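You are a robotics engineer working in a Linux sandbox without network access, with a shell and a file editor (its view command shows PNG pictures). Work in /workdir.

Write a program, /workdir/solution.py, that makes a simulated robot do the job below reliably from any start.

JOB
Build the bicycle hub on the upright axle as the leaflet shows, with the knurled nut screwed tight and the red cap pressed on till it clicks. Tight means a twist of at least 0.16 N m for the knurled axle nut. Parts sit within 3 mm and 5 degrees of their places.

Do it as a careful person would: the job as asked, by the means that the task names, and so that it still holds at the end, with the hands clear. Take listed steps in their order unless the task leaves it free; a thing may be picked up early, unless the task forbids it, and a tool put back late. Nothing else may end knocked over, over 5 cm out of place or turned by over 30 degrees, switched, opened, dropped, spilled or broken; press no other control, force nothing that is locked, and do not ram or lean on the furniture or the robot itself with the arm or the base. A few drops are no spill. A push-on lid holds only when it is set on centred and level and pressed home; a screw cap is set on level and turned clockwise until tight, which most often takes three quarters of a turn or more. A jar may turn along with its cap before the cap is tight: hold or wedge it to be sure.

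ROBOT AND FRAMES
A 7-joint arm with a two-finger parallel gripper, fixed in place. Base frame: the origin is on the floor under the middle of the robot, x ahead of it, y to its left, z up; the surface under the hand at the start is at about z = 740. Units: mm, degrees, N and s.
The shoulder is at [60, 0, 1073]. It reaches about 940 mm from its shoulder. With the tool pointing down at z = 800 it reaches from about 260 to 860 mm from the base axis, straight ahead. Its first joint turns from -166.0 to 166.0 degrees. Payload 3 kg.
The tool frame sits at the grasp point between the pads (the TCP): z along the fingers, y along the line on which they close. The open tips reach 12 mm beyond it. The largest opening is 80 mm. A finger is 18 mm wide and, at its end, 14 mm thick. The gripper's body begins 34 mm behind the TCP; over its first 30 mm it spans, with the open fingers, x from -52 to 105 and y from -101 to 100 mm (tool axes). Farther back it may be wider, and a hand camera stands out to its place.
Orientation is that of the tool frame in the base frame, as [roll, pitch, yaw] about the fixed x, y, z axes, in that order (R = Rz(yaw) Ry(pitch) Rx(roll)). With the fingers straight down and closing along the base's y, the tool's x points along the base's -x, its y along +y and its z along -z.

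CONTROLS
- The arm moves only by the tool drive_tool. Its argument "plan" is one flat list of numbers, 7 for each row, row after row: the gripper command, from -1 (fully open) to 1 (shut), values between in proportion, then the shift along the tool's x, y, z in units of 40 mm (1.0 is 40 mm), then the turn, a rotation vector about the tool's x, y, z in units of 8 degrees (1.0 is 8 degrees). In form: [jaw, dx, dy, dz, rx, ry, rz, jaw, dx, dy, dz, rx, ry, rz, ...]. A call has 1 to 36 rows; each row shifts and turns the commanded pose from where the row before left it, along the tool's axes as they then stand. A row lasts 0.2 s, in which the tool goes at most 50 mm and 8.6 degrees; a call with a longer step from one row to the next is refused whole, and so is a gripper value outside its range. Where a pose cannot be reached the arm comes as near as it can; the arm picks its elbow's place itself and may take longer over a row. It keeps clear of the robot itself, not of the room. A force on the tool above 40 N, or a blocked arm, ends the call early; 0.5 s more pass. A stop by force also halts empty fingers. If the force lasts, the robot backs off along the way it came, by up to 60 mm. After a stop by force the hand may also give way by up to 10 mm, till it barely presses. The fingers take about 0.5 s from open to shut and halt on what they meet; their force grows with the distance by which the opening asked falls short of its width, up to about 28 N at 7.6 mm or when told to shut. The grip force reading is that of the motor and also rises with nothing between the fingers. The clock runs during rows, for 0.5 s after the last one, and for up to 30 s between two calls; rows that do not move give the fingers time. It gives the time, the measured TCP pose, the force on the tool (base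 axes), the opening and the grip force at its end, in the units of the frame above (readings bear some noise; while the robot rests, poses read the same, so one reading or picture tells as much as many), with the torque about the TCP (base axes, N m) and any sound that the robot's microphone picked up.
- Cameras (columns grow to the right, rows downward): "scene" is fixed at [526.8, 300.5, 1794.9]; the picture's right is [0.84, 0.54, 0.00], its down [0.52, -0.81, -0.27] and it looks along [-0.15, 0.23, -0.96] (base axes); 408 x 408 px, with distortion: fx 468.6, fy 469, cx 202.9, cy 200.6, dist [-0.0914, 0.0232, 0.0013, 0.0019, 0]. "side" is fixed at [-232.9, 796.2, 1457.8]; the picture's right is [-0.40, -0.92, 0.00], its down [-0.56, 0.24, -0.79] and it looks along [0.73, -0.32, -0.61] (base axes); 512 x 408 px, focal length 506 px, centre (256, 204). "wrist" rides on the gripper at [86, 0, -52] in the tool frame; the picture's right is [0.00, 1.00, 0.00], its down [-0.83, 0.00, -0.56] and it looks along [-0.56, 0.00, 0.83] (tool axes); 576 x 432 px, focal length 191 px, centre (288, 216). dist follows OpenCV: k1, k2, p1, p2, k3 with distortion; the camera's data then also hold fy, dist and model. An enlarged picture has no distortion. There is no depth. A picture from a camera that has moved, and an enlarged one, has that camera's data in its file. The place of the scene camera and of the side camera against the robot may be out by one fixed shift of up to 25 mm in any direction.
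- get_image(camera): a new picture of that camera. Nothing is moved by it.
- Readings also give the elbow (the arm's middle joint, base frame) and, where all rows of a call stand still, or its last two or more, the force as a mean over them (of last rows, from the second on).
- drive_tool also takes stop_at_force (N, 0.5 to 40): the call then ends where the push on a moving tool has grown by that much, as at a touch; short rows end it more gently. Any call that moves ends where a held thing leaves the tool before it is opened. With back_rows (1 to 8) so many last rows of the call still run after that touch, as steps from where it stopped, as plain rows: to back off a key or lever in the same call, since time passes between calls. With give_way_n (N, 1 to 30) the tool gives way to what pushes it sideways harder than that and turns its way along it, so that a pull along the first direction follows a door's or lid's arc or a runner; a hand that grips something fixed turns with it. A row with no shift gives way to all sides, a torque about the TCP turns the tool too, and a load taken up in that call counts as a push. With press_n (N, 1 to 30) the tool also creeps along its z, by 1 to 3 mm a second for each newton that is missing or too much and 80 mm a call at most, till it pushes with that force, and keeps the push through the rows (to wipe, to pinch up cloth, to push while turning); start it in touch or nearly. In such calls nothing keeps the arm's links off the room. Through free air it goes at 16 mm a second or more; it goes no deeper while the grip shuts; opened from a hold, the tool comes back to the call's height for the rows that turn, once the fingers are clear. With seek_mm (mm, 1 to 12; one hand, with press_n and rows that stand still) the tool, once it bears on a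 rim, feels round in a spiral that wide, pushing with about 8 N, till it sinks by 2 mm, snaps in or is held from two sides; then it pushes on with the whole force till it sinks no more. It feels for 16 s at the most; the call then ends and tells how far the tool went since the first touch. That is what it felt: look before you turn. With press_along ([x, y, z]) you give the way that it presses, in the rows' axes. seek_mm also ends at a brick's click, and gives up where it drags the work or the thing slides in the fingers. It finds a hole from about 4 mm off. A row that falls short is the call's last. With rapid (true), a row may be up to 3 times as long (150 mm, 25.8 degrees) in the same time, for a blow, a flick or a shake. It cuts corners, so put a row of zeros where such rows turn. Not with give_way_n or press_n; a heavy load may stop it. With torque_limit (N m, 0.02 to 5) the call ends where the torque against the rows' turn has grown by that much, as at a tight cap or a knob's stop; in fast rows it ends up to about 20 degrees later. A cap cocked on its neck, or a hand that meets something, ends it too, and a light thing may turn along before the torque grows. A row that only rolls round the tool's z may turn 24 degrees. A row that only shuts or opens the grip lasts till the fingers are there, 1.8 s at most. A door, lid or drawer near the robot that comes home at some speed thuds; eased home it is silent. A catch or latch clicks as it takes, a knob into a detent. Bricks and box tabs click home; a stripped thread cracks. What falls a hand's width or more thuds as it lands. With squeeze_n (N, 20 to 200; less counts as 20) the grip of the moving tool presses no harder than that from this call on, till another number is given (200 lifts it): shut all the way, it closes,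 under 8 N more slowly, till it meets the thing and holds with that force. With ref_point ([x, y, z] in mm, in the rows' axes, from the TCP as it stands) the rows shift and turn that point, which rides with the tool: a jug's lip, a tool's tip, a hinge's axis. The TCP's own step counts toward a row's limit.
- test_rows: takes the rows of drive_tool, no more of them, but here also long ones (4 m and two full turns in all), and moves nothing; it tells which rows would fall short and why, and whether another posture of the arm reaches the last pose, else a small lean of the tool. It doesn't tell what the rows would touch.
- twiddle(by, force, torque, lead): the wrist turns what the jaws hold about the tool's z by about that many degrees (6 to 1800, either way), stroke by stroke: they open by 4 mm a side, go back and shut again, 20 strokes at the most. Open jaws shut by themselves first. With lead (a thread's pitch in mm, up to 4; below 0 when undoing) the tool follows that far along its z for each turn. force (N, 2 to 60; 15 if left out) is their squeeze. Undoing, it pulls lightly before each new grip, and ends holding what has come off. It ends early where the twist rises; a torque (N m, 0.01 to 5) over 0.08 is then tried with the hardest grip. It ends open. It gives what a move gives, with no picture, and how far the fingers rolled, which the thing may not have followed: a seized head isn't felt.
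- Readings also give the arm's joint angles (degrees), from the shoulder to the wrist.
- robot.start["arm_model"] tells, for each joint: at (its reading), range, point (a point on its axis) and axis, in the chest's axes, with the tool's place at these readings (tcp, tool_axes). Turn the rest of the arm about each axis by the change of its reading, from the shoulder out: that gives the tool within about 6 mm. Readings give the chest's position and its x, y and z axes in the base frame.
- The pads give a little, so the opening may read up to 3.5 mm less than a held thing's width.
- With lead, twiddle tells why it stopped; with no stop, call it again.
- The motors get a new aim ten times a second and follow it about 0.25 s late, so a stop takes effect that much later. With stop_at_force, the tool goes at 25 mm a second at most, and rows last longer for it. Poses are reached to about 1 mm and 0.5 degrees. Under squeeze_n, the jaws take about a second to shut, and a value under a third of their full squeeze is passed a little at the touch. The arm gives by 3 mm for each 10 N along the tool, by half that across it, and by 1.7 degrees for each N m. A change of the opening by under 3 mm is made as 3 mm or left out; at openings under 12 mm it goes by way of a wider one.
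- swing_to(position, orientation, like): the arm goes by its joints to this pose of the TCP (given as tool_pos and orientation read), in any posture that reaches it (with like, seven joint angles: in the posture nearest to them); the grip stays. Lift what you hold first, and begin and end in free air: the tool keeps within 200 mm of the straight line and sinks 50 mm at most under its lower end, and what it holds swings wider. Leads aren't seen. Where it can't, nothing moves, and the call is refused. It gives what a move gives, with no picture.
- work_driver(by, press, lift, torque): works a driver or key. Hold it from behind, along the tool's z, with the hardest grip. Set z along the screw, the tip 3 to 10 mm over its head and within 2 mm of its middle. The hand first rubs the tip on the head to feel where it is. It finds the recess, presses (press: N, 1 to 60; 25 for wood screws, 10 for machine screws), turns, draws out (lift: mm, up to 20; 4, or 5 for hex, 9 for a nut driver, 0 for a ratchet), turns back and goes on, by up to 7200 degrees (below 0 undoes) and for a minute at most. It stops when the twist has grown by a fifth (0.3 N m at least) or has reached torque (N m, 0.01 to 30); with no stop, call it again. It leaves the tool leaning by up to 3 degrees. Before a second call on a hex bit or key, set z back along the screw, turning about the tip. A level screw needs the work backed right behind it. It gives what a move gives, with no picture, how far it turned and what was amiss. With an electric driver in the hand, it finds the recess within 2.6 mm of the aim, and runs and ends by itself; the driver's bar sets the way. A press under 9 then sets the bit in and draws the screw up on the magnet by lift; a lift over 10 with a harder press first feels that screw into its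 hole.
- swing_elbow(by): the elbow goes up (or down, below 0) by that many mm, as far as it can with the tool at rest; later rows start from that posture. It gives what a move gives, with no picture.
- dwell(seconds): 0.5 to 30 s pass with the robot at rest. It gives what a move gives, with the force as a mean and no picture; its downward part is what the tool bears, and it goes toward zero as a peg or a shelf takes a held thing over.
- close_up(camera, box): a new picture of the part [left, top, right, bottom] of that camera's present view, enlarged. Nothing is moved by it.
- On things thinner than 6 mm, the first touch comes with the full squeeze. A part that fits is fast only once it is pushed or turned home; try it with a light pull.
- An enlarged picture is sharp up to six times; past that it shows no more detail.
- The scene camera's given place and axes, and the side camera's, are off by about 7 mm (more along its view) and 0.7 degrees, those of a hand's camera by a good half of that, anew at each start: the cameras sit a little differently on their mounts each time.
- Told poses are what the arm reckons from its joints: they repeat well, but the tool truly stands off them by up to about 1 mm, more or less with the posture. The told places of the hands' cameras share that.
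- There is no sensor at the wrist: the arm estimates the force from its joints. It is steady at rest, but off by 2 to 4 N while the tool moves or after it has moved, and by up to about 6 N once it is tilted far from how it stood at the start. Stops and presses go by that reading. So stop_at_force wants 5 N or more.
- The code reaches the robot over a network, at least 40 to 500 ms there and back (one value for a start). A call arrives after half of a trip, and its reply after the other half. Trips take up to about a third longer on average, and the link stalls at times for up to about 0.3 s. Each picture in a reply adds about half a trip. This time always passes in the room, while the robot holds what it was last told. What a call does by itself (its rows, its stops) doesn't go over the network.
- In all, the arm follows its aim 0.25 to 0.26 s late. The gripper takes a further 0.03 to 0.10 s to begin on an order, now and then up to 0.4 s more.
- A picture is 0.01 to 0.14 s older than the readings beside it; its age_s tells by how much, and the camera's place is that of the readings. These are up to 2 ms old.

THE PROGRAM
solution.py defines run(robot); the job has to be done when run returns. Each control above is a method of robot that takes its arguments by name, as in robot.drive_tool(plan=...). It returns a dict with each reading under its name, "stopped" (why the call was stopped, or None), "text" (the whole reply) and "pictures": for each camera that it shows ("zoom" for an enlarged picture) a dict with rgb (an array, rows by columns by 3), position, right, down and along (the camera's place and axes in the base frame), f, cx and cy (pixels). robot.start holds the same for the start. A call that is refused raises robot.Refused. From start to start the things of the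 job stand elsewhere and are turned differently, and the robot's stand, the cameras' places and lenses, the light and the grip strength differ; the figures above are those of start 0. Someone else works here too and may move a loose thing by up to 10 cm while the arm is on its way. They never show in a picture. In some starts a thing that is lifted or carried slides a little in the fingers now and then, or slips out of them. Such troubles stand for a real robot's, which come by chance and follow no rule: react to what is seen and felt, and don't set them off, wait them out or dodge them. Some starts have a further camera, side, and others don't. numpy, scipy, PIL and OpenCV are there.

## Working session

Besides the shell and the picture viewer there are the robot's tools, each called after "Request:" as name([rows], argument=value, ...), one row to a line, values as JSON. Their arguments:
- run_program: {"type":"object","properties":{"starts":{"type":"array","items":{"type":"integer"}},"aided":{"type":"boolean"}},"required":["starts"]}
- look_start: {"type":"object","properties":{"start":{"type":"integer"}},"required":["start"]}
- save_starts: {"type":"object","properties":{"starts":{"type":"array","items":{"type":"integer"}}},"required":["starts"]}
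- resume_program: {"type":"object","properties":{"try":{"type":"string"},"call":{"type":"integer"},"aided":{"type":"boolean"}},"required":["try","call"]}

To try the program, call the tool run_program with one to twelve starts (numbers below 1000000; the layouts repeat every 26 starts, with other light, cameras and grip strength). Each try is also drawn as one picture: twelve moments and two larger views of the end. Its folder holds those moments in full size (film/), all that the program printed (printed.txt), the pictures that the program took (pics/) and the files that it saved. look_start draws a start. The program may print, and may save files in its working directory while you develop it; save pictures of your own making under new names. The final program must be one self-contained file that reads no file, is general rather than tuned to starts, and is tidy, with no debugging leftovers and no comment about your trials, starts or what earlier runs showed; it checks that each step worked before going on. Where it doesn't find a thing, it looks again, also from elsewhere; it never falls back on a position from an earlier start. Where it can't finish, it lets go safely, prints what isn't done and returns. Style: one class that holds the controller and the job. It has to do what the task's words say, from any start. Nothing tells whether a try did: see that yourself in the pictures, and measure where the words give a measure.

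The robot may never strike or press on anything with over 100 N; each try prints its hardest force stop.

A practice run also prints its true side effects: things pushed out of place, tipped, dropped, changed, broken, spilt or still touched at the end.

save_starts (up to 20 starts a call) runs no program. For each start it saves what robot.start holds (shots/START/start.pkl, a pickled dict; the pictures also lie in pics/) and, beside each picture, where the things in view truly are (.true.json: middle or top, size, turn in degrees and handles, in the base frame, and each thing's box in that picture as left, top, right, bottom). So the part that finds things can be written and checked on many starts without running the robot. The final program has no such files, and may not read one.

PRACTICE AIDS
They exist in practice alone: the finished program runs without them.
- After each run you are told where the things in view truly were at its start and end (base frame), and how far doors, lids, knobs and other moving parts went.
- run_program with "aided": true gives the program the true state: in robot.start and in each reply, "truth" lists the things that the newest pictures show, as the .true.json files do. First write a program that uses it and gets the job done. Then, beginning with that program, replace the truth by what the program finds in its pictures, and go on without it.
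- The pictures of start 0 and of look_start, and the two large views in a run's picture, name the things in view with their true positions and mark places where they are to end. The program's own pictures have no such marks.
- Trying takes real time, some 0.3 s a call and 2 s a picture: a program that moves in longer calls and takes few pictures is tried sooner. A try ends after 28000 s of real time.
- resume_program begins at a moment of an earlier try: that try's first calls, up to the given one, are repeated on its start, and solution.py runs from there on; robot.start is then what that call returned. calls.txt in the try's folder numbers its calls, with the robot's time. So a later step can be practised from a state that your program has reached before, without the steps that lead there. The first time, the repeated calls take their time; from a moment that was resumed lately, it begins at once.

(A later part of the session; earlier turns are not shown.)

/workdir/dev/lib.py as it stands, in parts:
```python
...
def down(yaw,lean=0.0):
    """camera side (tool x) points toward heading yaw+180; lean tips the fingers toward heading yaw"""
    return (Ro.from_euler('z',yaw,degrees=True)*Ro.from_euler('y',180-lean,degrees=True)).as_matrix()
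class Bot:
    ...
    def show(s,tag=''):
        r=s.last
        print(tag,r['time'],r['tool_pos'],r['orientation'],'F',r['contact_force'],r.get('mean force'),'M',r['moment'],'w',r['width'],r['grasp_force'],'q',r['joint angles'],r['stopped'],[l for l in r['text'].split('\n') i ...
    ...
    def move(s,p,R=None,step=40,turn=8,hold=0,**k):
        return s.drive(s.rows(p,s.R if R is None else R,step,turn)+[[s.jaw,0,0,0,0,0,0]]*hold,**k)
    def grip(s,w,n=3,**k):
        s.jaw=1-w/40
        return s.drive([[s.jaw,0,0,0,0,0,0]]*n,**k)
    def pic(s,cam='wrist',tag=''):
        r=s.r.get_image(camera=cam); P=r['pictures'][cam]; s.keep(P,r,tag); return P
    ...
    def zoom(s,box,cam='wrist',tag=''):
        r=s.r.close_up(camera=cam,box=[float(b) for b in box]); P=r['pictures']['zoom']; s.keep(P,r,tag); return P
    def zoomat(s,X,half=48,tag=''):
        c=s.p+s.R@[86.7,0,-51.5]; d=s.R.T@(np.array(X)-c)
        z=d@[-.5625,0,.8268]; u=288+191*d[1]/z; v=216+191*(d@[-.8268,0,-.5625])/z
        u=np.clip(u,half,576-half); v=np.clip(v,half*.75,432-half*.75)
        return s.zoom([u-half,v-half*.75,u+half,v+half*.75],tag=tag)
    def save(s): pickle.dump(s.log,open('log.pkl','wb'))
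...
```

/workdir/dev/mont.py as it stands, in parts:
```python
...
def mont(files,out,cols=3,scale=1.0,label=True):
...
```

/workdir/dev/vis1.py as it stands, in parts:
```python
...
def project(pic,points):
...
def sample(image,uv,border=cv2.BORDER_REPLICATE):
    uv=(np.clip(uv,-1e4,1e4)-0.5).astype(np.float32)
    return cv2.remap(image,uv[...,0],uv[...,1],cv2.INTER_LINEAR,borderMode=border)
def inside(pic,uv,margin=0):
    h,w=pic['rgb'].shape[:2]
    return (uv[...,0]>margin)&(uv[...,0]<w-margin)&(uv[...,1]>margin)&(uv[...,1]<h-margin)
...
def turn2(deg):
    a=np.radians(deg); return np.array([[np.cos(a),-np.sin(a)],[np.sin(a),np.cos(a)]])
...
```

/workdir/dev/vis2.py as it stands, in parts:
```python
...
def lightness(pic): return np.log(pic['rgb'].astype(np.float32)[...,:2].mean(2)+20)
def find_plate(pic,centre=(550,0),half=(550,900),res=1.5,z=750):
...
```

```bash
cd /workdir; (cat dev/lib.py; sed '/^if __name__/,$d' dev/vis1.py; sed '/^if __name__/,$d' dev/vis2.py | grep -v 'vis1\|sys.path') > dev/base.py; cp dev/base.py solution.py; cat >> solution.py <<'E'
def run(robot):
    b=Bot(robot); f=find_plate(robot.start['pictures']['scene'])[0]; A=np.array([f[3],f[4],0.]); h=f[5]
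    fw=np.array([np.cos(np.radians(h)),np.sin(np.radians(h)),0]); lf=np.array([-fw[1],fw[0],0])
    b.move(A-fw*60+[0,0,1020],down(h),hold=2)
    f=find_plate(b.pic(tag='over'))[0]; A=np.array([f[3],f[4],0.]); print(f)
    b.zoomat(A+[0,0,750],64,'plate')
    for yaw,lean,off in [(0,0,(0,0,955)),(-90,0,(0,0,955)),(0,0,(0,70,955)),(0,0,(0,-70,955)),(90,0,(0,0,955)),(170,0,(0,0,955)),(90,-20,(0,0,955)),(0,-25,(0,0,955)),(0,20,(0,0,955)),(0,0,(0,0,935))]:
        b.move(A+fw*off[0]+lf*off[1]+[0,0,off[2]],down(h+yaw,lean),hold=3); b.show()
        b.zoomat(A+[0,0,750],80,'plate'); b.zoomat(A+[0,0,900],48,'tip')
    b.move(A-fw*150+[0,0,960],down(h,-20),hold=2)
    b.zoom([150,260,246,332],tag='fl'); b.zoom([330,260,426,332],tag='fr')
    for w in (30,0):
        b.grip(w,4); b.show('grip'); b.zoom([228,255,348,345],tag='f')
    b.save()
E
```

```text
(no output)
```

Request:
run_program(starts=[0,2,5,6,7,13], aided=true)

```text
start 0: the program ran to its end; ended at 43 s after 40 calls; force stops 0; side effects: none; picture: runs/005_start0/film.png
truly, at the start (base frame, mm): axle spacer middle [353.0, 704.0, 746.0], turned 56.0 degrees; sealed bearing middle [581.0, 537.0, 744.0], turned 19.0 degrees; hub shell middle [240.0, 681.0, 776.0], turned 52.0 degrees; sealed bearing middle [782.0, 487.0, 744.0], turned 139.0 degrees; axle spacer middle [499.0, 387.0, 746.0], turned -140.0 degrees; knurled axle nut middle [357.0, 578.0, 746.0], turned -21.0 degrees; axle end cap middle [566.0, 315.0, 747.0], turned -123.0 degrees
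truly, at the end (base frame, mm): axle spacer middle [353.0, 704.0, 746.0], turned 56.0 degrees; sealed bearing middle [581.0, 537.0, 744.0], turned 19.0 degrees; hub shell middle [240.0, 681.0, 776.0], turned 52.0 degrees; sealed bearing middle [782.0, 487.0, 744.0], turned 139.0 degrees; axle spacer middle [499.0, 387.0, 746.0], turned -140.0 degrees; knurled axle nut middle [357.0, 578.0, 746.0], turned -21.0 degrees; axle end cap middle [566.0, 315.0, 747.0], turned -123.0 degrees
(np.float32(2.1625504), np.int64(4), np.float32(0.7833433), np.float64(453.3389814979292), np.float64(497.41560572700956), np.float64(46.1691393279074))
 5.1 [453.1, 497.7, 954.7] [-179.9, 0.1, -135.2] F [1.3, -0.6, 0.2] [1.42, -0.25, 0.15] M [-0.06, 0.12, -0.03] w 80.0 0.2 q [49.9, 21.8, 2.0, 106.7, -1.0, 51.4, 7.5] None []
 9.1 [452.6, 497.8, 954.9] [-179.9, -0.2, 135.3] F [1.2, -0.1, -0.5] [1.19, 0.13, -0.56] M [-0.02, 0.12, -0.25] w 80.0 0.1 q [62.2, 22.2, -11.5, 106.5, 5.7, 51.9, 92.7] None []
 13.1 [404.3, 546.4, 954.6] [180.0, 0.1, -135.0] F [1.9, 0.4, -0.4] [1.8, 0.44, -0.48] M [-0.17, 0.09, -0.01] w 80.0 0.1 q [53.7, 23.7, 4.5, 103.8, -2.2, 52.5, 14.2] None []
 15.5 [502.2, 447.5, 955.3] [180.0, 0.1, -135.0] F [0.9, 0.4, 0.4] [1.49, 0.72, 0.34] M [0.1, 0.04, -0.07] w 80.0 0.1 q [43.9, 20.9, 1.6, 107.9, -0.7, 51.0, 0.8] None []
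 19.4 [453.9, 498.3, 955.6] [179.9, -0.3, -45.1] F [1.5, 0.4, -0.4] [1.33, 0.41, -0.4] M [-0.16, 0.12, -0.07] w 80.0 0.1 q [38.4, 22.7, 14.6, 106.0, -7.4, 52.3, -78.4] None []
 23.2 [453.1, 496.6, 954.3] [-179.7, 0.0, 35.2] F [0.4, 0.9, -1.0] [0.52, 1.01, -0.96] M [-0.07, -0.13, 0.04] w 80.0 0.0 q [27.7, 23.9, 26.1, 106.6, -12.6, 52.3, -155.5] None []
 27.1 [453.2, 498.0, 955.5] [-180.0, -20.1, -45.1] F [0.4, 0.4, 1.0] [0.41, 0.4, 0.9] M [-0.21, 0.08, -0.19] w 80.0 0.0 q [47.8, 24.6, 9.7, 102.4, -27.4, 60.8, -62.9] None []
 31.1 [453.2, 497.9, 954.2] [-180.0, -25.0, -135.0] F [-0.5, 0.3, -1.2] [-0.3, 0.38, -1.37] M [-0.22, -0.17, -0.37] w 80.0 0.0 q [50.6, 38.1, 0.4, 77.6, 2.3, 89.2, 5.4] None []
 33.9 [453.8, 497.7, 955.1] [179.7, 19.7, -135.1] F [1.2, 0.2, 0.2] [1.24, 0.1, 0.14] M [-0.12, -0.03, -0.01] w 80.0 0.0 q [53.1, 16.0, -1.4, 122.5, -4.2, 21.9, 10.4] None []
 36.1 [453.2, 496.8, 935.3] [-179.7, 0.2, -135.0] F [0.1, 1.1, -0.5] [0.07, 1.07, -0.51] M [-0.08, -0.01, -0.23] w 80.0 0.1 q [51.3, 23.2, 0.4, 107.7, -0.6, 48.9, 7.1] None []
grip 40.6 [346.9, 392.0, 959.8] [179.8, -19.8, -134.8] F [0.6, 1.2, -0.1] [0.57, 1.2, -0.24] M [0.15, -0.03, -0.28] w 29.5 0.0 q [50.4, 8.5, 2.5, 122.5, 2.6, 68.7, 6.4] None []
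grip 42.4 [346.9, 392.0, 959.9] [179.8, -19.8, -134.8] F [0.5, 1.3, 0.0] [0.51, 1.22, -0.04] M [0.14, -0.05, -0.28] w 0.0 21.6 q [50.4, 8.5, 2.5, 122.5, 2.6, 68.7, 6.4] None []

start 2: the program ran to its end; ended at 51 s after 40 calls; force stops 0; side effects: none; picture: runs/005_start2/film.png
truly, at the start (base frame, mm): axle spacer middle [445.0, 677.0, 746.0], turned -35.0 degrees; sealed bearing middle [476.0, 432.0, 744.0], turned 68.0 degrees; hub shell middle [356.0, 709.0, 776.0], turned -72.0 degrees; sealed bearing middle [509.0, 370.0, 744.0], turned -1.0 degrees; axle spacer middle [577.0, 569.0, 746.0], turned 15.0 degrees; knurled axle nut middle [558.0, 392.0, 746.0], turned -139.0 degrees; axle end cap middle [596.0, 487.0, 747.0], turned 71.0 degrees
truly, at the end (base frame, mm): axle spacer middle [445.0, 677.0, 746.0], turned -35.0 degrees; sealed bearing middle [476.0, 432.0, 744.0], turned 68.0 degrees; hub shell middle [356.0, 709.0, 776.0], turned -72.0 degrees; sealed bearing middle [509.0, 370.0, 744.0], turned -1.0 degrees; axle spacer middle [577.0, 569.0, 746.0], turned 15.0 degrees; knurled axle nut middle [558.0, 392.0, 746.0], turned -139.0 degrees; axle end cap middle [596.0, 487.0, 747.0], turned 71.0 degrees; leaflet middle [678.0, 738.0, 873.0], turned -51.0 degrees
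(np.float32(1.8120651), np.int64(4), np.float32(0.8065343), np.float64(487.6120066365372), np.float64(529.8856663522082), np.float64(45.60309119438054))
 6.8 [487.7, 529.9, 955.3] [179.9, 0.3, -134.9] F [-0.2, -2.4, 0.4] [-0.09, -1.54, 0.21] M [0.09, -0.16, -0.14] w 80.0 0.0 q [45.5, 29.7, 6.5, 94.4, -3.8, 56.0, 8.2] None []
 11.3 [488.1, 530.3, 955.4] [180.0, 0.3, 134.7] F [-1.2, -0.8, 0.6] [-0.34, -1.05, 0.49] M [-0.03, -0.2, -0.06] w 80.0 0.2 q [57.3, 29.9, -7.3, 93.9, 4.0, 56.4, 94.1] None []
 15.8 [437.5, 579.0, 955.3] [179.8, -0.2, -135.1] F [0.4, -1.7, 0.3] [0.32, -1.66, 0.31] M [0.13, -0.02, -0.06] w 80.0 0.1 q [49.0, 31.8, 9.5, 91.0, -5.7, 57.8, 15.2] None []
 18.7 [536.8, 480.8, 954.9] [-179.9, 0.2, -134.9] F [0.4, -0.8, 0.3] [0.06, -0.82, 0.33] M [-0.08, -0.18, -0.14] w 80.0 0.0 q [39.0, 29.0, 7.3, 95.4, -4.4, 55.6, 2.8] None []
 23.2 [488.0, 529.2, 954.9] [179.9, -0.2, -45.2] F [1.0, -0.5, 1.1] [0.58, -0.51, 0.81] M [-0.08, -0.02, -0.06] w 80.0 0.1 q [32.9, 31.5, 21.7, 93.8, -13.5, 57.4, -75.8] None []
 27.5 [487.6, 530.7, 955.4] [-179.9, 0.2, 35.1] F [-0.9, -1.8, -0.9] [-0.89, -1.79, -0.63] M [-0.04, -0.22, -0.07] w 80.0 0.1 q [21.7, 35.1, 35.8, 93.0, -22.8, 59.5, -150.8] None []
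 31.9 [488.1, 529.3, 954.8] [-179.7, -19.9, -45.0] F [0.6, -1.7, 0.3] [0.5, -1.68, 0.18] M [0.12, -0.11, -0.04] w 80.0 0.1 q [42.4, 33.0, 16.4, 90.2, -31.4, 65.5, -63.3] None []
 36.4 [486.7, 530.6, 955.3] [179.9, -25.5, -134.8] F [0.3, -2.1, 0.4] [0.3, -1.72, 0.39] M [0.33, 0.03, -0.13] w 80.0 0.1 q [46.0, 51.4, 8.1, 54.9, -3.1, 99.3, 7.5] None []
 39.7 [488.2, 529.3, 954.8] [-179.8, 20.2, -135.2] F [0.1, -1.5, -0.2] [-0.07, -1.4, -0.04] M [-0.05, -0.13, -0.07] w 80.0 0.2 q [47.5, 22.7, 3.7, 112.4, -8.5, 25.1, 12.9] None []
 42.5 [487.2, 530.0, 935.2] [179.8, 0.0, -134.8] F [0.2, -0.5, -0.5] [0.18, -0.84, -0.49] M [0.02, -0.11, -0.12] w 80.0 0.0 q [45.7, 31.2, 6.3, 95.0, -3.8, 54.0, 8.1] None []
grip 48.0 [381.6, 423.8, 959.6] [179.9, -20.0, -134.9] F [-0.2, -2.4, -0.2] [-0.16, -2.43, -0.17] M [0.18, -0.02, -0.15] w 30.0 0.1 q [44.0, 16.0, 8.5, 112.0, 0.4, 71.9, 7.3] None []
grip 50.1 [381.7, 423.8, 959.6] [179.9, -20.0, -134.9] F [-0.1, -2.3, -0.2] [-0.13, -2.43, -0.15] M [0.18, -0.01, -0.15] w 0.0 27.5 q [44.0, 16.0, 8.5, 112.0, 0.4, 71.9, 7.3] None []

start 5: the program ran to its end; ended at 49 s after 40 calls; force stops 0; side effects: none; picture: runs/005_start5/film.png
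truly, at the start (base frame, mm): axle spacer middle [669.0, 100.0, 746.0], turned 14.0 degrees; sealed bearing middle [620.0, 176.0, 744.0], turned 177.0 degrees; hub shell middle [454.0, 15.0, 776.0], turned 61.0 degrees; sealed bearing middle [631.0, -230.0, 744.0], turned 46.0 degrees; axle spacer middle [702.0, -130.0, 746.0], turned -55.0 degrees; knurled axle nut middle [670.0, 50.0, 746.0], turned 29.0 degrees; axle end cap middle [558.0, -63.0, 747.0], turned -10.0 degrees
truly, at the end (base frame, mm): axle spacer middle [669.0, 100.0, 746.0], turned 14.0 degrees; sealed bearing middle [620.0, 176.0, 744.0], turned 177.0 degrees; hub shell middle [454.0, 15.0, 776.0], turned 61.0 degrees; sealed bearing middle [631.0, -230.0, 744.0], turned 46.0 degrees; axle spacer middle [702.0, -130.0, 746.0], turned -55.0 degrees; knurled axle nut middle [670.0, 50.0, 746.0], turned 29.0 degrees; axle end cap middle [558.0, -63.0, 747.0], turned -10.0 degrees; leaflet middle [839.0, -195.0, 873.0], turned -93.0 degrees
(np.float32(1.9618711), np.int64(4), np.float32(0.8285217), np.float64(616.7533601092128), np.float64(-67.78628058129294), np.float64(-0.8303154862579731))
 6.4 [616.0, -67.0, 954.8] [180.0, 0.0, -180.0] F [-1.7, -0.3, 1.6] [-1.27, -0.38, 1.19] M [-0.1, -0.21, -0.11] w 80.0 0.0 q [23.8, 12.2, -31.3, 123.4, 8.7, 46.5, -12.9] None []
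 10.9 [617.0, -68.0, 954.9] [179.9, 0.1, 90.2] F [-1.2, 0.4, 0.2] [-1.18, 0.35, 0.19] M [-0.17, -0.1, 0.05] w 80.0 0.0 q [34.9, 14.3, -42.9, 123.1, 13.1, 47.0, 73.7] None []
 15.3 [617.3, 2.0, 955.3] [179.7, -0.1, 179.9] F [-1.8, -0.1, 0.4] [-1.73, -0.04, 0.52] M [0.05, -0.13, 0.01] w 80.0 0.1 q [27.8, 11.3, -28.2, 123.9, 7.8, 46.4, -5.3] None []
 18.2 [616.5, -137.5, 955.3] [-179.8, -0.2, -180.0] F [-1.0, 0.2, 1.2] [-0.85, -0.11, 1.14] M [-0.03, -0.16, -0.01] w 80.0 0.0 q [19.7, 15.1, -34.6, 120.3, 11.1, 47.9, -21.4] None []
 22.6 [616.1, -67.4, 955.5] [-179.7, -0.1, -90.1] F [-1.0, 0.6, 0.1] [-1.2, 0.45, 0.1] M [-0.13, -0.27, 0.05] w 80.0 0.0 q [13.3, 11.0, -20.6, 123.7, 5.3, 45.9, -100.6] None []
 26.9 [617.6, -68.0, 955.3] [-179.7, 0.3, -9.8] F [0.3, 0.6, 0.6] [0.18, 0.51, 0.54] M [-0.14, 0.03, 0.05] w 80.0 0.1 q [4.4, 11.0, -11.6, 122.9, 3.4, 46.7, -179.6] None []
 31.1 [616.6, -67.9, 955.0] [-179.7, -20.2, -90.1] F [-2.5, -0.9, 0.6] [-2.3, -0.72, 0.89] M [-0.07, -0.35, 0.06] w 80.0 0.0 q [22.2, 11.7, -25.3, 124.2, -21.3, 46.0, -77.5] None []
 35.4 [616.3, -67.8, 955.3] [179.9, -25.1, 179.8] F [-2.4, -0.4, -0.3] [-2.44, -0.08, -0.17] M [0.03, -0.45, -0.01] w 80.0 0.0 q [20.8, 27.4, -31.1, 100.1, 9.7, 81.4, -13.8] None []
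 38.6 [616.8, -68.1, 955.0] [-179.9, 19.9, -179.7] F [0.2, 0.5, 0.5] [-0.01, 0.3, 0.55] M [-0.29, 0.19, -0.03] w 80.0 0.1 q [23.8, 6.6, -29.6, 137.4, 16.7, 17.7, -20.5] None []
 41.3 [616.5, -67.8, 935.4] [-179.8, 0.1, 179.8] F [-1.9, 0.2, 0.9] [-1.9, 0.02, 0.29] M [-0.02, -0.23, -0.04] w 80.0 0.2 q [25.7, 14.7, -33.2, 124.0, 11.3, 44.0, -14.5] None []
grip 46.6 [467.4, -67.5, 959.9] [179.9, -19.9, -179.9] F [-2.3, 1.5, -0.3] [-2.23, 1.45, -0.35] M [-0.19, -0.35, 0.05] w 30.2 0.1 q [26.8, -3.5, -35.0, 137.0, -4.9, 65.7, -5.0] None []
grip 48.7 [467.4, -67.5, 959.9] [179.9, -19.9, -179.9] F [-2.3, 1.4, -0.4] [-2.26, 1.45, -0.36] M [-0.19, -0.33, 0.05] w 0.0 23.8 q [26.8, -3.5, -35.0, 137.0, -4.9, 65.7, -5.0] None []

start 6: the program ran to its end; ended at 41 s after 40 calls; force stops 0; side effects: none; picture: runs/005_start6/film.png
truly, at the start (base frame, mm): axle spacer middle [495.0, -536.0, 746.0], turned -51.0 degrees; sealed bearing middle [678.0, -264.0, 744.0], turned -121.0 degrees; hub shell middle [630.0, -384.0, 776.0], turned 153.0 degrees; sealed bearing middle [552.0, -503.0, 744.0], turned 161.0 degrees; axle spacer middle [441.0, -558.0, 746.0], turned -24.0 degrees; knurled axle nut middle [324.0, -669.0, 746.0], turned 4.0 degrees; axle end cap middle [304.0, -349.0, 747.0], turned -169.0 degrees
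truly, at the end (base frame, mm): axle spacer middle [495.0, -536.0, 746.0], turned -51.0 degrees; sealed bearing middle [678.0, -264.0, 744.0], turned -121.0 degrees; hub shell middle [630.0, -384.0, 776.0], turned 153.0 degrees; sealed bearing middle [552.0, -503.0, 744.0], turned 161.0 degrees; axle spacer middle [441.0, -558.0, 746.0], turned -24.0 degrees; knurled axle nut middle [324.0, -669.0, 746.0], turned 4.0 degrees; axle end cap middle [304.0, -349.0, 747.0], turned -169.0 degrees
(np.float32(1.6501479), np.int64(4), np.float32(0.7923093), np.float64(456.62258300203047), np.float64(-414.62258300203047), np.float64(-45.0))
 4.7 [456.9, -414.3, 955.2] [-179.9, 0.0, 134.9] F [-1.3, 0.3, -1.9] [-0.8, 0.06, -1.94] M [-0.04, -0.08, -0.02] w 80.1 0.1 q [-36.7, 12.6, -9.8, 120.5, 2.8, 47.1, -3.1] None []
 8.6 [456.9, -414.6, 955.6] [179.7, -0.2, 45.1] F [-0.9, -0.5, -1.8] [-0.78, -0.45, -1.53] M [-0.08, 0.04, -0.08] w 80.1 0.1 q [-27.0, 13.1, -19.8, 120.7, 6.3, 46.8, 84.2] None []
 12.4 [506.2, -364.8, 954.4] [179.8, -0.2, 135.1] F [0.5, -0.9, -1.1] [0.48, -0.83, -1.3] M [0.16, 0.12, 0.04] w 80.1 0.0 q [-30.9, 13.1, -8.7, 119.8, 2.9, 47.4, 3.6] None []
 14.7 [406.3, -464.1, 955.5] [-179.7, 0.0, 135.1] F [1.2, 0.8, -1.7] [0.83, 0.55, -1.57] M [-0.03, 0.06, -0.01] w 80.1 0.1 q [-39.4, 13.6, -14.2, 119.4, 4.1, 47.5, -11.1] None []
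 18.6 [457.0, -414.9, 955.0] [179.9, 0.2, -135.2] F [-0.3, -1.2, 0.0] [-0.22, -1.04, 0.03] M [0.12, -0.1, -0.11] w 80.1 0.0 q [-43.3, 12.6, -3.1, 120.3, 1.2, 47.2, -92.0] None []
 22.2 [457.2, -415.1, 955.9] [179.8, 0.1, -54.9] F [1.9, 0.0, -1.2] [1.68, -0.25, -1.63] M [-0.04, 0.21, -0.07] w 80.1 0.0 q [-53.5, 12.6, 7.5, 120.3, -2.5, 47.3, -169.6] None []
 25.9 [456.6, -414.4, 954.7] [-179.7, -20.0, -135.2] F [1.4, 0.4, -1.5] [0.87, 0.13, -1.13] M [0.01, 0.18, 0.0] w 80.1 0.1 q [-37.3, 13.5, -4.5, 119.6, -24.8, 50.6, -70.0] None []
 29.7 [456.0, -414.2, 954.5] [-179.9, -25.2, 134.9] F [0.8, 0.3, -1.6] [0.34, 0.12, -1.6] M [0.19, 0.18, 0.03] w 80.1 0.1 q [-35.8, 26.9, -12.0, 96.5, 4.1, 82.3, -4.2] None []
 32.4 [457.3, -415.2, 954.7] [179.9, 20.1, 134.9] F [0.5, 1.1, 0.4] [0.35, 0.99, 0.52] M [-0.13, 0.08, -0.14] w 80.1 0.1 q [-33.8, 7.8, -12.0, 135.3, 6.1, 17.1, -5.9] None []
 34.5 [456.1, -413.8, 935.2] [179.9, 0.1, 134.9] F [1.9, -0.5, -0.5] [1.57, -0.33, -0.78] M [0.06, 0.21, 0.05] w 80.1 0.1 q [-34.0, 14.5, -12.6, 121.5, 4.7, 44.4, -4.4] None []
grip 38.9 [350.1, -309.6, 960.3] [-179.8, -20.2, 135.2] F [2.6, -0.8, -0.6] [2.64, -0.85, -0.64] M [0.33, 0.29, 0.06] w 30.0 0.1 q [-32.7, -0.8, -13.8, 134.3, -1.0, 66.6, -1.1] None []
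grip 40.6 [350.1, -309.6, 960.3] [-179.8, -20.2, 135.2] F [2.7, -0.9, -0.7] [2.64, -0.84, -0.63] M [0.33, 0.3, 0.06] w 0.0 27.4 q [-32.7, -0.8, -13.8, 134.3, -1.0, 66.6, -1.1] None []

start 7: the program ran to its end; ended at 56 s after 40 calls; force stops 0; side effects: none; picture: runs/005_start7/film.png
truly, at the start (base frame, mm): axle spacer middle [878.0, 56.0, 746.0], turned -119.0 degrees; sealed bearing middle [796.0, 189.0, 744.0], turned 71.0 degrees; hub shell middle [642.0, 250.0, 776.0], turned 129.0 degrees; sealed bearing middle [645.0, 9.0, 744.0], turned -153.0 degrees; axle spacer middle [761.0, -43.0, 746.0], turned 84.0 degrees; knurled axle nut middle [914.0, -106.0, 746.0], turned -163.0 degrees; axle end cap middle [778.0, -90.0, 747.0], turned 167.0 degrees
truly, at the end (base frame, mm): axle spacer middle [878.0, 56.0, 746.0], turned -119.0 degrees; sealed bearing middle [796.0, 189.0, 744.0], turned 71.0 degrees; hub shell middle [642.0, 250.0, 776.0], turned 129.0 degrees; sealed bearing middle [645.0, 9.0, 744.0], turned -153.0 degrees; axle spacer middle [761.0, -43.0, 746.0], turned 84.0 degrees; knurled axle nut middle [914.0, -106.0, 746.0], turned -163.0 degrees; axle end cap middle [778.0, -90.0, 747.0], turned 167.0 degrees
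(np.float32(2.3754535), np.int64(4), np.float32(0.76628065), np.float64(765.2533601092128), np.float64(76.78628058129294), np.float64(0.8303154862580016))
 6.8 [765.6, 75.9, 955.0] [180.0, -0.1, 179.9] F [0.3, -0.2, 0.1] [0.49, -0.14, -0.24] M [0.01, 0.14, 0.0] w 80.0 0.0 q [-0.4, 35.3, 8.3, 85.3, -5.5, 59.9, 9.2] None []
 11.9 [764.6, 76.9, 955.4] [179.8, -0.1, 90.3] F [-0.4, -0.3, -0.4] [-0.53, -0.23, -0.5] M [-0.01, 0.12, -0.04] w 80.0 0.0 q [11.8, 34.8, -7.1, 85.9, 4.8, 59.4, 93.3] None []
 16.9 [765.4, 147.5, 955.2] [-179.9, 0.1, -179.9] F [1.1, -0.1, 0.1] [1.02, 0.02, 0.27] M [0.04, 0.26, -0.1] w 80.0 0.0 q [5.4, 37.4, 8.4, 81.8, -5.9, 61.2, 14.8] None []
 20.4 [765.0, 6.2, 955.1] [-179.9, 0.1, -179.9] F [0.4, -1.3, -0.7] [0.42, -1.5, -0.68] M [0.17, 0.14, -0.03] w 80.0 0.0 q [-4.3, 34.2, 6.1, 86.9, -4.1, 59.0, 2.7] None []
 25.4 [765.6, 77.4, 954.6] [179.8, 0.3, -90.1] F [-0.5, 0.2, 0.4] [-0.33, 0.27, 0.45] M [0.02, 0.09, -0.05] w 80.0 0.1 q [-11.9, 37.3, 23.3, 84.9, -15.6, 61.2, -75.3] None []
 30.3 [765.1, 76.6, 954.9] [179.9, -0.2, -10.1] F [-0.1, -0.8, 0.2] [-0.09, -0.67, 0.14] M [0.0, 0.12, -0.08] w 80.0 0.0 q [-21.1, 40.4, 35.9, 84.9, -25.5, 62.8, -150.0] None []
 35.1 [764.7, 76.1, 955.0] [180.0, -20.1, -90.1] F [-0.1, -0.5, -0.3] [-0.25, -0.53, -0.38] M [0.09, 0.12, -0.02] w 80.0 0.0 q [-0.4, 38.5, 15.1, 80.8, -31.2, 69.3, -64.8] None []
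 39.4 [764.3, 76.7, 954.1] [179.7, -24.0, -164.5] F [0.1, -0.2, 0.2] None M [-0.02, 0.27, 0.01] w 80.0 0.1 q [5.5, 67.7, 6.7, 25.4, -9.0, 110.9, -7.5] None ['out of reach, approached as far as the arm can: row 11 (row 11: the arm is stretched; short by 2.0 mm and 8.0 degrees)']
 43.5 [765.3, 77.2, 956.0] [180.0, 19.7, 180.0] F [0.9, 0.2, 0.1] [0.99, 0.07, 0.15] M [-0.02, 0.17, -0.07] w 80.0 0.0 q [-10.0, 28.3, 17.6, 104.5, -19.6, 29.9, 19.7] None []
 46.7 [765.1, 77.4, 933.8] [179.9, 0.2, -180.0] F [1.5, -0.2, 0.1] [1.27, -0.07, 0.02] M [0.15, 0.11, -0.1] w 80.0 0.1 q [-9.1, 37.8, 19.4, 86.4, -13.8, 57.9, 13.9] None []
grip 53.0 [615.0, 76.6, 960.9] [179.7, -20.0, 179.9] F [-1.1, -0.9, -0.9] [-1.04, -0.88, -0.94] M [0.18, 0.01, -0.04] w 30.2 0.0 q [-12.9, 21.7, 22.0, 105.2, -4.7, 74.5, 11.4] None []
grip 55.5 [615.1, 76.6, 960.9] [179.7, -20.0, 179.9] F [-1.0, -0.8, -1.0] [-1.05, -0.85, -0.93] M [0.17, 0.01, -0.04] w 0.0 30.3 q [-12.9, 21.7, 22.0, 105.2, -4.7, 74.5, 11.4] None []

start 13: the program ran to its end; ended at 47 s after 40 calls; force stops 0; side effects: none; picture: runs/005_start13/film.png
truly, at the start (base frame, mm): axle spacer middle [571.0, 181.0, 746.0], turned 48.0 degrees; sealed bearing middle [714.0, 286.0, 744.0], turned 123.0 degrees; hub shell middle [382.0, 223.0, 776.0], turned -14.0 degrees; sealed bearing middle [728.0, -101.0, 744.0], turned -121.0 degrees; axle spacer middle [466.0, 72.0, 746.0], turned 106.0 degrees; knurled axle nut middle [524.0, -76.0, 746.0], turned -148.0 degrees; axle end cap middle [612.0, -159.0, 747.0], turned -153.0 degrees
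truly, at the end (base frame, mm): axle spacer middle [571.0, 181.0, 746.0], turned 48.0 degrees; sealed bearing middle [714.0, 286.0, 744.0], turned 123.0 degrees; hub shell middle [382.0, 223.0, 776.0], turned -14.0 degrees; sealed bearing middle [728.0, -101.0, 744.0], turned -121.0 degrees; axle spacer middle [466.0, 72.0, 746.0], turned 106.0 degrees; knurled axle nut middle [524.0, -76.0, 746.0], turned -148.0 degrees; axle end cap middle [612.0, -159.0, 747.0], turned -153.0 degrees
(np.float32(2.1559038), np.int64(4), np.float32(0.80528975), np.float64(572.5), np.float64(76.5), np.float64(0.0))
 6.0 [572.2, 75.6, 955.0] [180.0, -0.2, 178.9] F [-1.2, 0.6, -0.4] [-0.81, 0.34, -0.44] M [-0.22, -0.16, 0.01] w 80.0 0.1 q [-4.5, 4.2, 13.0, 132.1, -1.3, 44.0, 10.5] None []
 10.3 [572.7, 76.7, 955.0] [-180.0, 0.0, 89.3] F [-0.3, -0.1, -0.3] [-0.27, -0.15, -0.17] M [-0.06, 0.06, 0.16] w 80.0 0.0 q [-0.4, 4.2, 8.9, 132.1, -0.9, 43.8, 99.9] None []
 14.6 [573.8, 147.0, 955.0] [-179.8, 0.0, 179.1] F [-0.4, -2.0, -0.5] [-0.39, -1.91, -0.18] M [0.18, -0.02, 0.03] w 80.0 0.0 q [0.2, 6.8, 15.9, 128.8, -2.9, 44.7, 19.0] None []
 17.3 [571.3, 6.5, 954.8] [-180.0, 0.1, 179.1] F [0.5, 0.9, -0.2] [0.47, 0.59, -0.33] M [-0.11, 0.1, 0.02] w 80.0 0.1 q [-8.0, 3.2, 8.8, 133.5, -0.8, 43.3, 2.1] None []
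 21.6 [573.2, 76.2, 955.0] [179.9, 0.2, -90.8] F [-1.5, -1.9, 0.9] [-1.34, -2.0, 0.69] M [0.18, -0.11, -0.09] w 80.0 0.2 q [-6.4, 4.4, 14.8, 132.0, -1.3, 43.9, -80.0] None []
 25.5 [571.9, 76.6, 954.8] [179.9, 0.1, -10.8] F [-0.5, -1.4, 0.1] [-0.41, -1.33, 0.18] M [0.19, -0.02, -0.06] w 80.0 0.0 q [-9.1, 4.3, 17.7, 132.1, -2.0, 44.0, -159.3] None []
 29.6 [572.4, 76.4, 954.9] [-180.0, -20.0, -91.0] F [-0.1, 0.5, -0.5] [-0.2, 0.18, -0.34] M [0.07, -0.12, 0.02] w 80.0 0.1 q [-0.5, 7.1, 14.4, 127.8, -26.5, 53.8, -57.8] None []
 33.9 [572.5, 76.5, 954.1] [-179.9, -25.0, 179.4] F [-1.4, -0.7, 0.8] [-1.39, -0.72, 0.54] M [0.23, -0.16, 0.14] w 80.0 0.0 q [-3.2, 17.4, 11.3, 111.1, 0.4, 76.6, 8.8] None []
 37.0 [571.7, 76.6, 955.5] [179.9, 20.0, 178.9] F [0.5, 1.8, -0.4] [0.21, 1.87, -0.19] M [-0.36, 0.0, -0.04] w 80.0 0.0 q [-2.9, -0.6, 10.8, 145.8, -11.0, 15.2, 19.2] None []
 39.4 [572.7, 76.2, 935.2] [-180.0, 0.2, 179.3] F [-0.8, -0.1, 1.4] [-1.13, -0.36, 1.29] M [-0.03, -0.19, 0.06] w 80.0 0.1 q [-2.7, 6.3, 11.2, 132.9, -1.9, 40.7, 10.5] None []
grip 44.5 [423.4, 79.8, 960.5] [179.9, -20.2, 179.2] F [0.2, -0.8, -1.2] [0.19, -0.78, -1.24] M [0.1, 0.05, -0.07] w 30.4 0.0 q [-1.4, -9.7, 11.9, 144.5, 6.4, 65.0, 7.1] None []
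grip 46.5 [423.4, 79.8, 960.5] [179.9, -20.2, 179.2] F [0.2, -0.7, -1.1] [0.19, -0.82, -1.25] M [0.1, 0.06, -0.06] w 0.0 20.5 q [-1.4, -9.7, 11.9, 144.5, 6.4, 65.0, 7.1] None []
```

```bash
cd /workdir; cat > dev/vis3.py <<'E'
import sys; sys.path.insert(0,'/workdir/dev')
from base import *
from scipy.optimize import least_squares
UP=np.array([0,0,1.])
def circle(centre,radius,axis=UP,angles=np.arange(0,360,6.),ref=np.array([0.6,0.8,0.01])):
    e1=ref-axis*(ref@axis); e1=e1/np.linalg.norm(e1); e2=np.cross(axis,e1)
    a=np.radians(angles)[:,None]
    out=np.cos(a)*e1+np.sin(a)*e2
    return centre+radius*out,out
def find_edges(pic,image,points,outward,reach):
    """Steepest fall of image across an outline. Returns pixel, unit normal and strength of each edge."""
    uv=project(pic,points)
    n=project(pic,points+0.1*outward)-uv
    t=np.gradient(uv,axis=0); m=np.stack([t[:,1],-t[:,0]],1)
    m*=(np.sign((m*n).sum(1))/np.linalg.norm(m,axis=1))[:,None]
    s=np.arange(-reach-1.5,reach+1.6,0.5)
    line=sample(image,uv[:,None]+s[None,:,None]*m[:,None])
    fall=line[:,:-4]-line[:,4:]
    k=np.clip(fall.argmax(1),1,fall.shape[1]-2); i=np.arange(len(k))
    a,b,c=fall[i,k-1],fall[i,k],fall[i,k+1]
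    shift=s[k+2]+0.5*np.clip(0.5*(a-c)/np.minimum(a-2*b+c,-1e-6),-1,1)
    return uv+shift[:,None]*m,m,b*inside(pic,uv,3)
def fit_washer(pic,image,centre):
    scale=pic['f']/((centre-pic['position'])@pic['along'])
    x=np.array([*centre[:2],6.5])
    for reach in (3.0,1.5,0.8):
        def ring(x): return circle(np.array([x[0],x[1],centre[2]]),x[2])
        e,n,s=find_edges(pic,image,*ring(x),max(2,reach*scale))
        ok=s>0.4*np.percentile(s,75)
        if ok.sum()<20 or np.percentile(s,75)<0.08: return None
        f=lambda x:np.r_[((project(pic,ring(x)[0])-e)*n).sum(1)[ok]/scale,(x[2]-6.5)*1]
        r=least_squares(f,x,loss='cauchy',f_scale=0.15*reach); x=r.x
    return project(pic,[x[0],x[1],centre[2]]),x[2],(np.abs(r.fun)<0.25).sum()/60
def washers(pic,guess):
    f=find_plate(pic,guess,(110,110),1.0)
    if not f: return []
    f=f[0]; img=cv2.GaussianBlur(lightness(pic),(0,0),0.8); out=[]
    for k,b in enumerate(BOLTS):
        w=fit_washer(pic,img,np.r_[np.array(f[3:5])+turn2(f[5])@b,750])
        if w: out.append((k,*w))
    return out
if __name__=='__main__':
    from mont import mont
    D={}; ims=[]
    for st in (0,2,5,6,7,13):
        L=pickle.load(open(f'runs/005_start{st}/log.pkl','rb')); f=find_plate(L[0])[0]
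        obs=[]
        for P in L:
            if P['tag']!='plate': continue
            W=washers(P,f[3:5]); obs.append(({k:v for k,v in P.items() if k!='rgb'},W))
            if st in (0,): print(st,[(k,round(r,2),round(q,2)) for k,uv,r,q in W])
        D[st]=(f,obs)
        mont([P['rgb'][:,:,::-1] for P in L if P['tag']=='tip'],f'dev/tip{st}.png',5,0.6)
        ims+=[P['rgb'][:,:,::-1] for P in L if P['tag']=='tip'][-1:]+[P['rgb'][:,:,::-1] for P in L if P['tag']=='f'][:1]
    mont(ims,'dev/a.png',4,0.7)
    pickle.dump(D,open('dev/cal.pkl','wb'))
E
python3 dev/vis3.py | sed 's/np.float64//g'
cat > dev/ba.py <<'E'
import sys; sys.path.insert(0,'/workdir/dev')
from vis3 import *
D=pickle.load(open('dev/cal.pkl','rb'))
def corr(P,c):
    C=np.stack([P['right'],P['down'],P['along']],1); C2=C@Ro.from_rotvec(np.radians(c[3:6])).as_matrix()
    return dict(P,position=P['position']+P['R']@c[:3],right=C2[:,0],down=C2[:,1],along=C2[:,2],f=P['f']*(1+c[6]))
for st,(f,obs) in D.items():
  for sel in (range(11),[0,1,2,5],[0,1,2,5,6]):
    def res(x):
        out=[]
        for i in sel:
            P,W=obs[i]; Q=corr(P,np.r_[x[:6],0])
            for k,uv,r,q in W:
                if q<0.5: continue
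                X=np.r_[x[6:8]+turn2(x[9])@(BOLTS[k]*x[10:12]),x[8]]
                out+=list((project(Q,X)-uv)*((X-Q['position'])@Q['along'])/Q['f'])
        return np.r_[np.array(out)/0.2,x[:3]/4,x[3:6]/0.4,(x[10:12]-1)/(0.1 if len(sel)>6 else 1e-4)]
    r=least_squares(res,np.r_[np.zeros(6),f[3],f[4],750,f[5],1,1]); x=r.x
    print(st,len(sel),'cam',x[:3],x[3:6],'plate',x[6:10],BOLTS[2]*x[10:12],'rms %.2f'%(0.2*np.std(r.fun)))
E
python3 dev/ba.py
```

```text
0 [(0, (7.03), (1.0)), (1, (7.06), (0.98)), (2, (7.16), (1.0)), (3, (7.13), (0.93))]
0 [(0, (6.98), (1.0)), (1, (7.06), (1.0)), (2, (7.13), (0.97)), (3, (7.08), (0.98))]
0 [(0, (6.94), (1.0)), (1, (6.99), (1.0)), (2, (5.01), (0.37)), (3, (7.04), (1.0))]
0 [(0, (7.02), (1.0)), (1, (7.04), (1.0)), (2, (7.11), (0.97)), (3, (7.12), (1.0))]
0 [(0, (7.03), (0.98)), (1, (7.04), (0.93)), (2, (7.15), (0.98)), (3, (7.1), (0.97))]
0 [(0, (6.93), (1.0)), (1, (7.04), (1.0)), (2, (7.1), (1.0)), (3, (7.01), (1.0))]
0 [(0, (6.97), (1.0)), (1, (7.03), (1.0)), (2, (6.86), (1.0)), (3, (6.89), (1.0))]
0 [(0, (6.84), (1.0)), (1, (7.0), (1.0)), (2, (7.06), (1.0)), (3, (6.97), (1.0))]
0 [(0, (6.92), (1.0)), (1, (6.97), (1.0)), (2, (7.02), (1.0)), (3, (6.96), (1.0))]
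0 [(0, (7.05), (0.98)), (1, (7.06), (1.0)), (2, (7.15), (0.98)), (3, (7.19), (1.0))]
0 [(0, (7.0), (1.0)), (1, (7.05), (0.97)), (2, (7.16), (1.0)), (3, (7.13), (0.97))]
0 11 cam [ 1.74 -0.17  0.94] [ 0.16 -0.2   0.47] plate [452.1  495.16 750.66  45.15] [31.1  51.15] rms 0.11
0 4 cam [ 2.88  1.3  -0.56] [ 0.35 -0.47  0.25] plate [452.13 495.04 746.37  45.22] [32. 52.] rms 0.25
0 5 cam [ 3.03  1.11 -1.76] [ 0.3  -0.43  0.28] plate [452.1  495.13 747.93  45.23] [32. 52.] rms 0.26
2 11 cam [ 5.7  -0.04 -7.96] [-0.12 -0.18  0.11] plate [488.13 529.89 751.64  45.02] [30.94 50.96] rms 0.11
2 4 cam [ 7.38  1.19 -0.  ] [ 0.08 -0.31 -0.2 ] plate [488.2  530.3  736.41  45.27] [32. 52.] rms 0.21
2 5 cam [5.74 0.44 0.77] [ 0.4  -0.18 -0.49] plate [488.02 529.83 735.06  45.56] [32. 52.] rms 0.22
5 11 cam [-1.16 -1.2   1.35] [-0.33 -0.16 -0.22] plate [620.09 -70.01 751.54   0.01] [31.04 51.05] rms 0.11
5 4 cam [-1.43 -1.84 -0.06] [ 0.19 -0.07 -0.12] plate [620.15 -70.1  745.84  -0.04] [32. 52.] rms 0.26
5 5 cam [-1.43 -1.84 -0.06] [ 0.19 -0.07 -0.12] plate [620.15 -70.1  745.84  -0.04] [32. 52.] rms 0.26
6 11 cam [  2.51   0.96 -11.51] [ 0.03  0.03 -0.25] plate [ 459.78 -417.3   751.07  -44.83] [31.18 51.15] rms 0.19
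6 4 cam [2.67 1.39 0.01] [ 0.29 -0.06 -0.06] plate [ 460.1  -417.74  733.93  -45.07] [32. 52.] rms 0.16
6 5 cam [ 3.68  0.87 -2.48] [ 0.13  0.   -0.01] plate [ 459.94 -417.48  736.83  -45.18] [32. 52.] rms 0.22
7 11 cam [-2.13 -1.53  1.77] [-0.28  0.4   0.27] plate [769.39  78.93 749.54  -0.03] [31.09 51.13] rms 0.11
7 4 cam [-0.45 -1.21  0.61] [-0.25  0.37  0.06] plate [769.49  78.89 745.25   0.14] [32. 52.] rms 0.24
7 5 cam [-0.26 -1.21  1.83] [-0.29  0.38  0.09] plate [769.48  79.02 744.25   0.11] [32. 52.] rms 0.26
13 11 cam [-0.28  1.11  1.72] [0.27 0.37 0.02] plate [569.97  80.34 750.94   0.04] [31.03 51.06] rms 0.10
13 4 cam [-0.88  0.29 -0.48] [0.85 0.54 0.05] plate [569.98  80.36 745.96   0.08] [32. 52.] rms 0.28
13 5 cam [-0.36 -0.13 -0.19] [0.74 0.58 0.26] plate [569.96  80.42 746.1   -0.09] [32. 52.] rms 0.29
```

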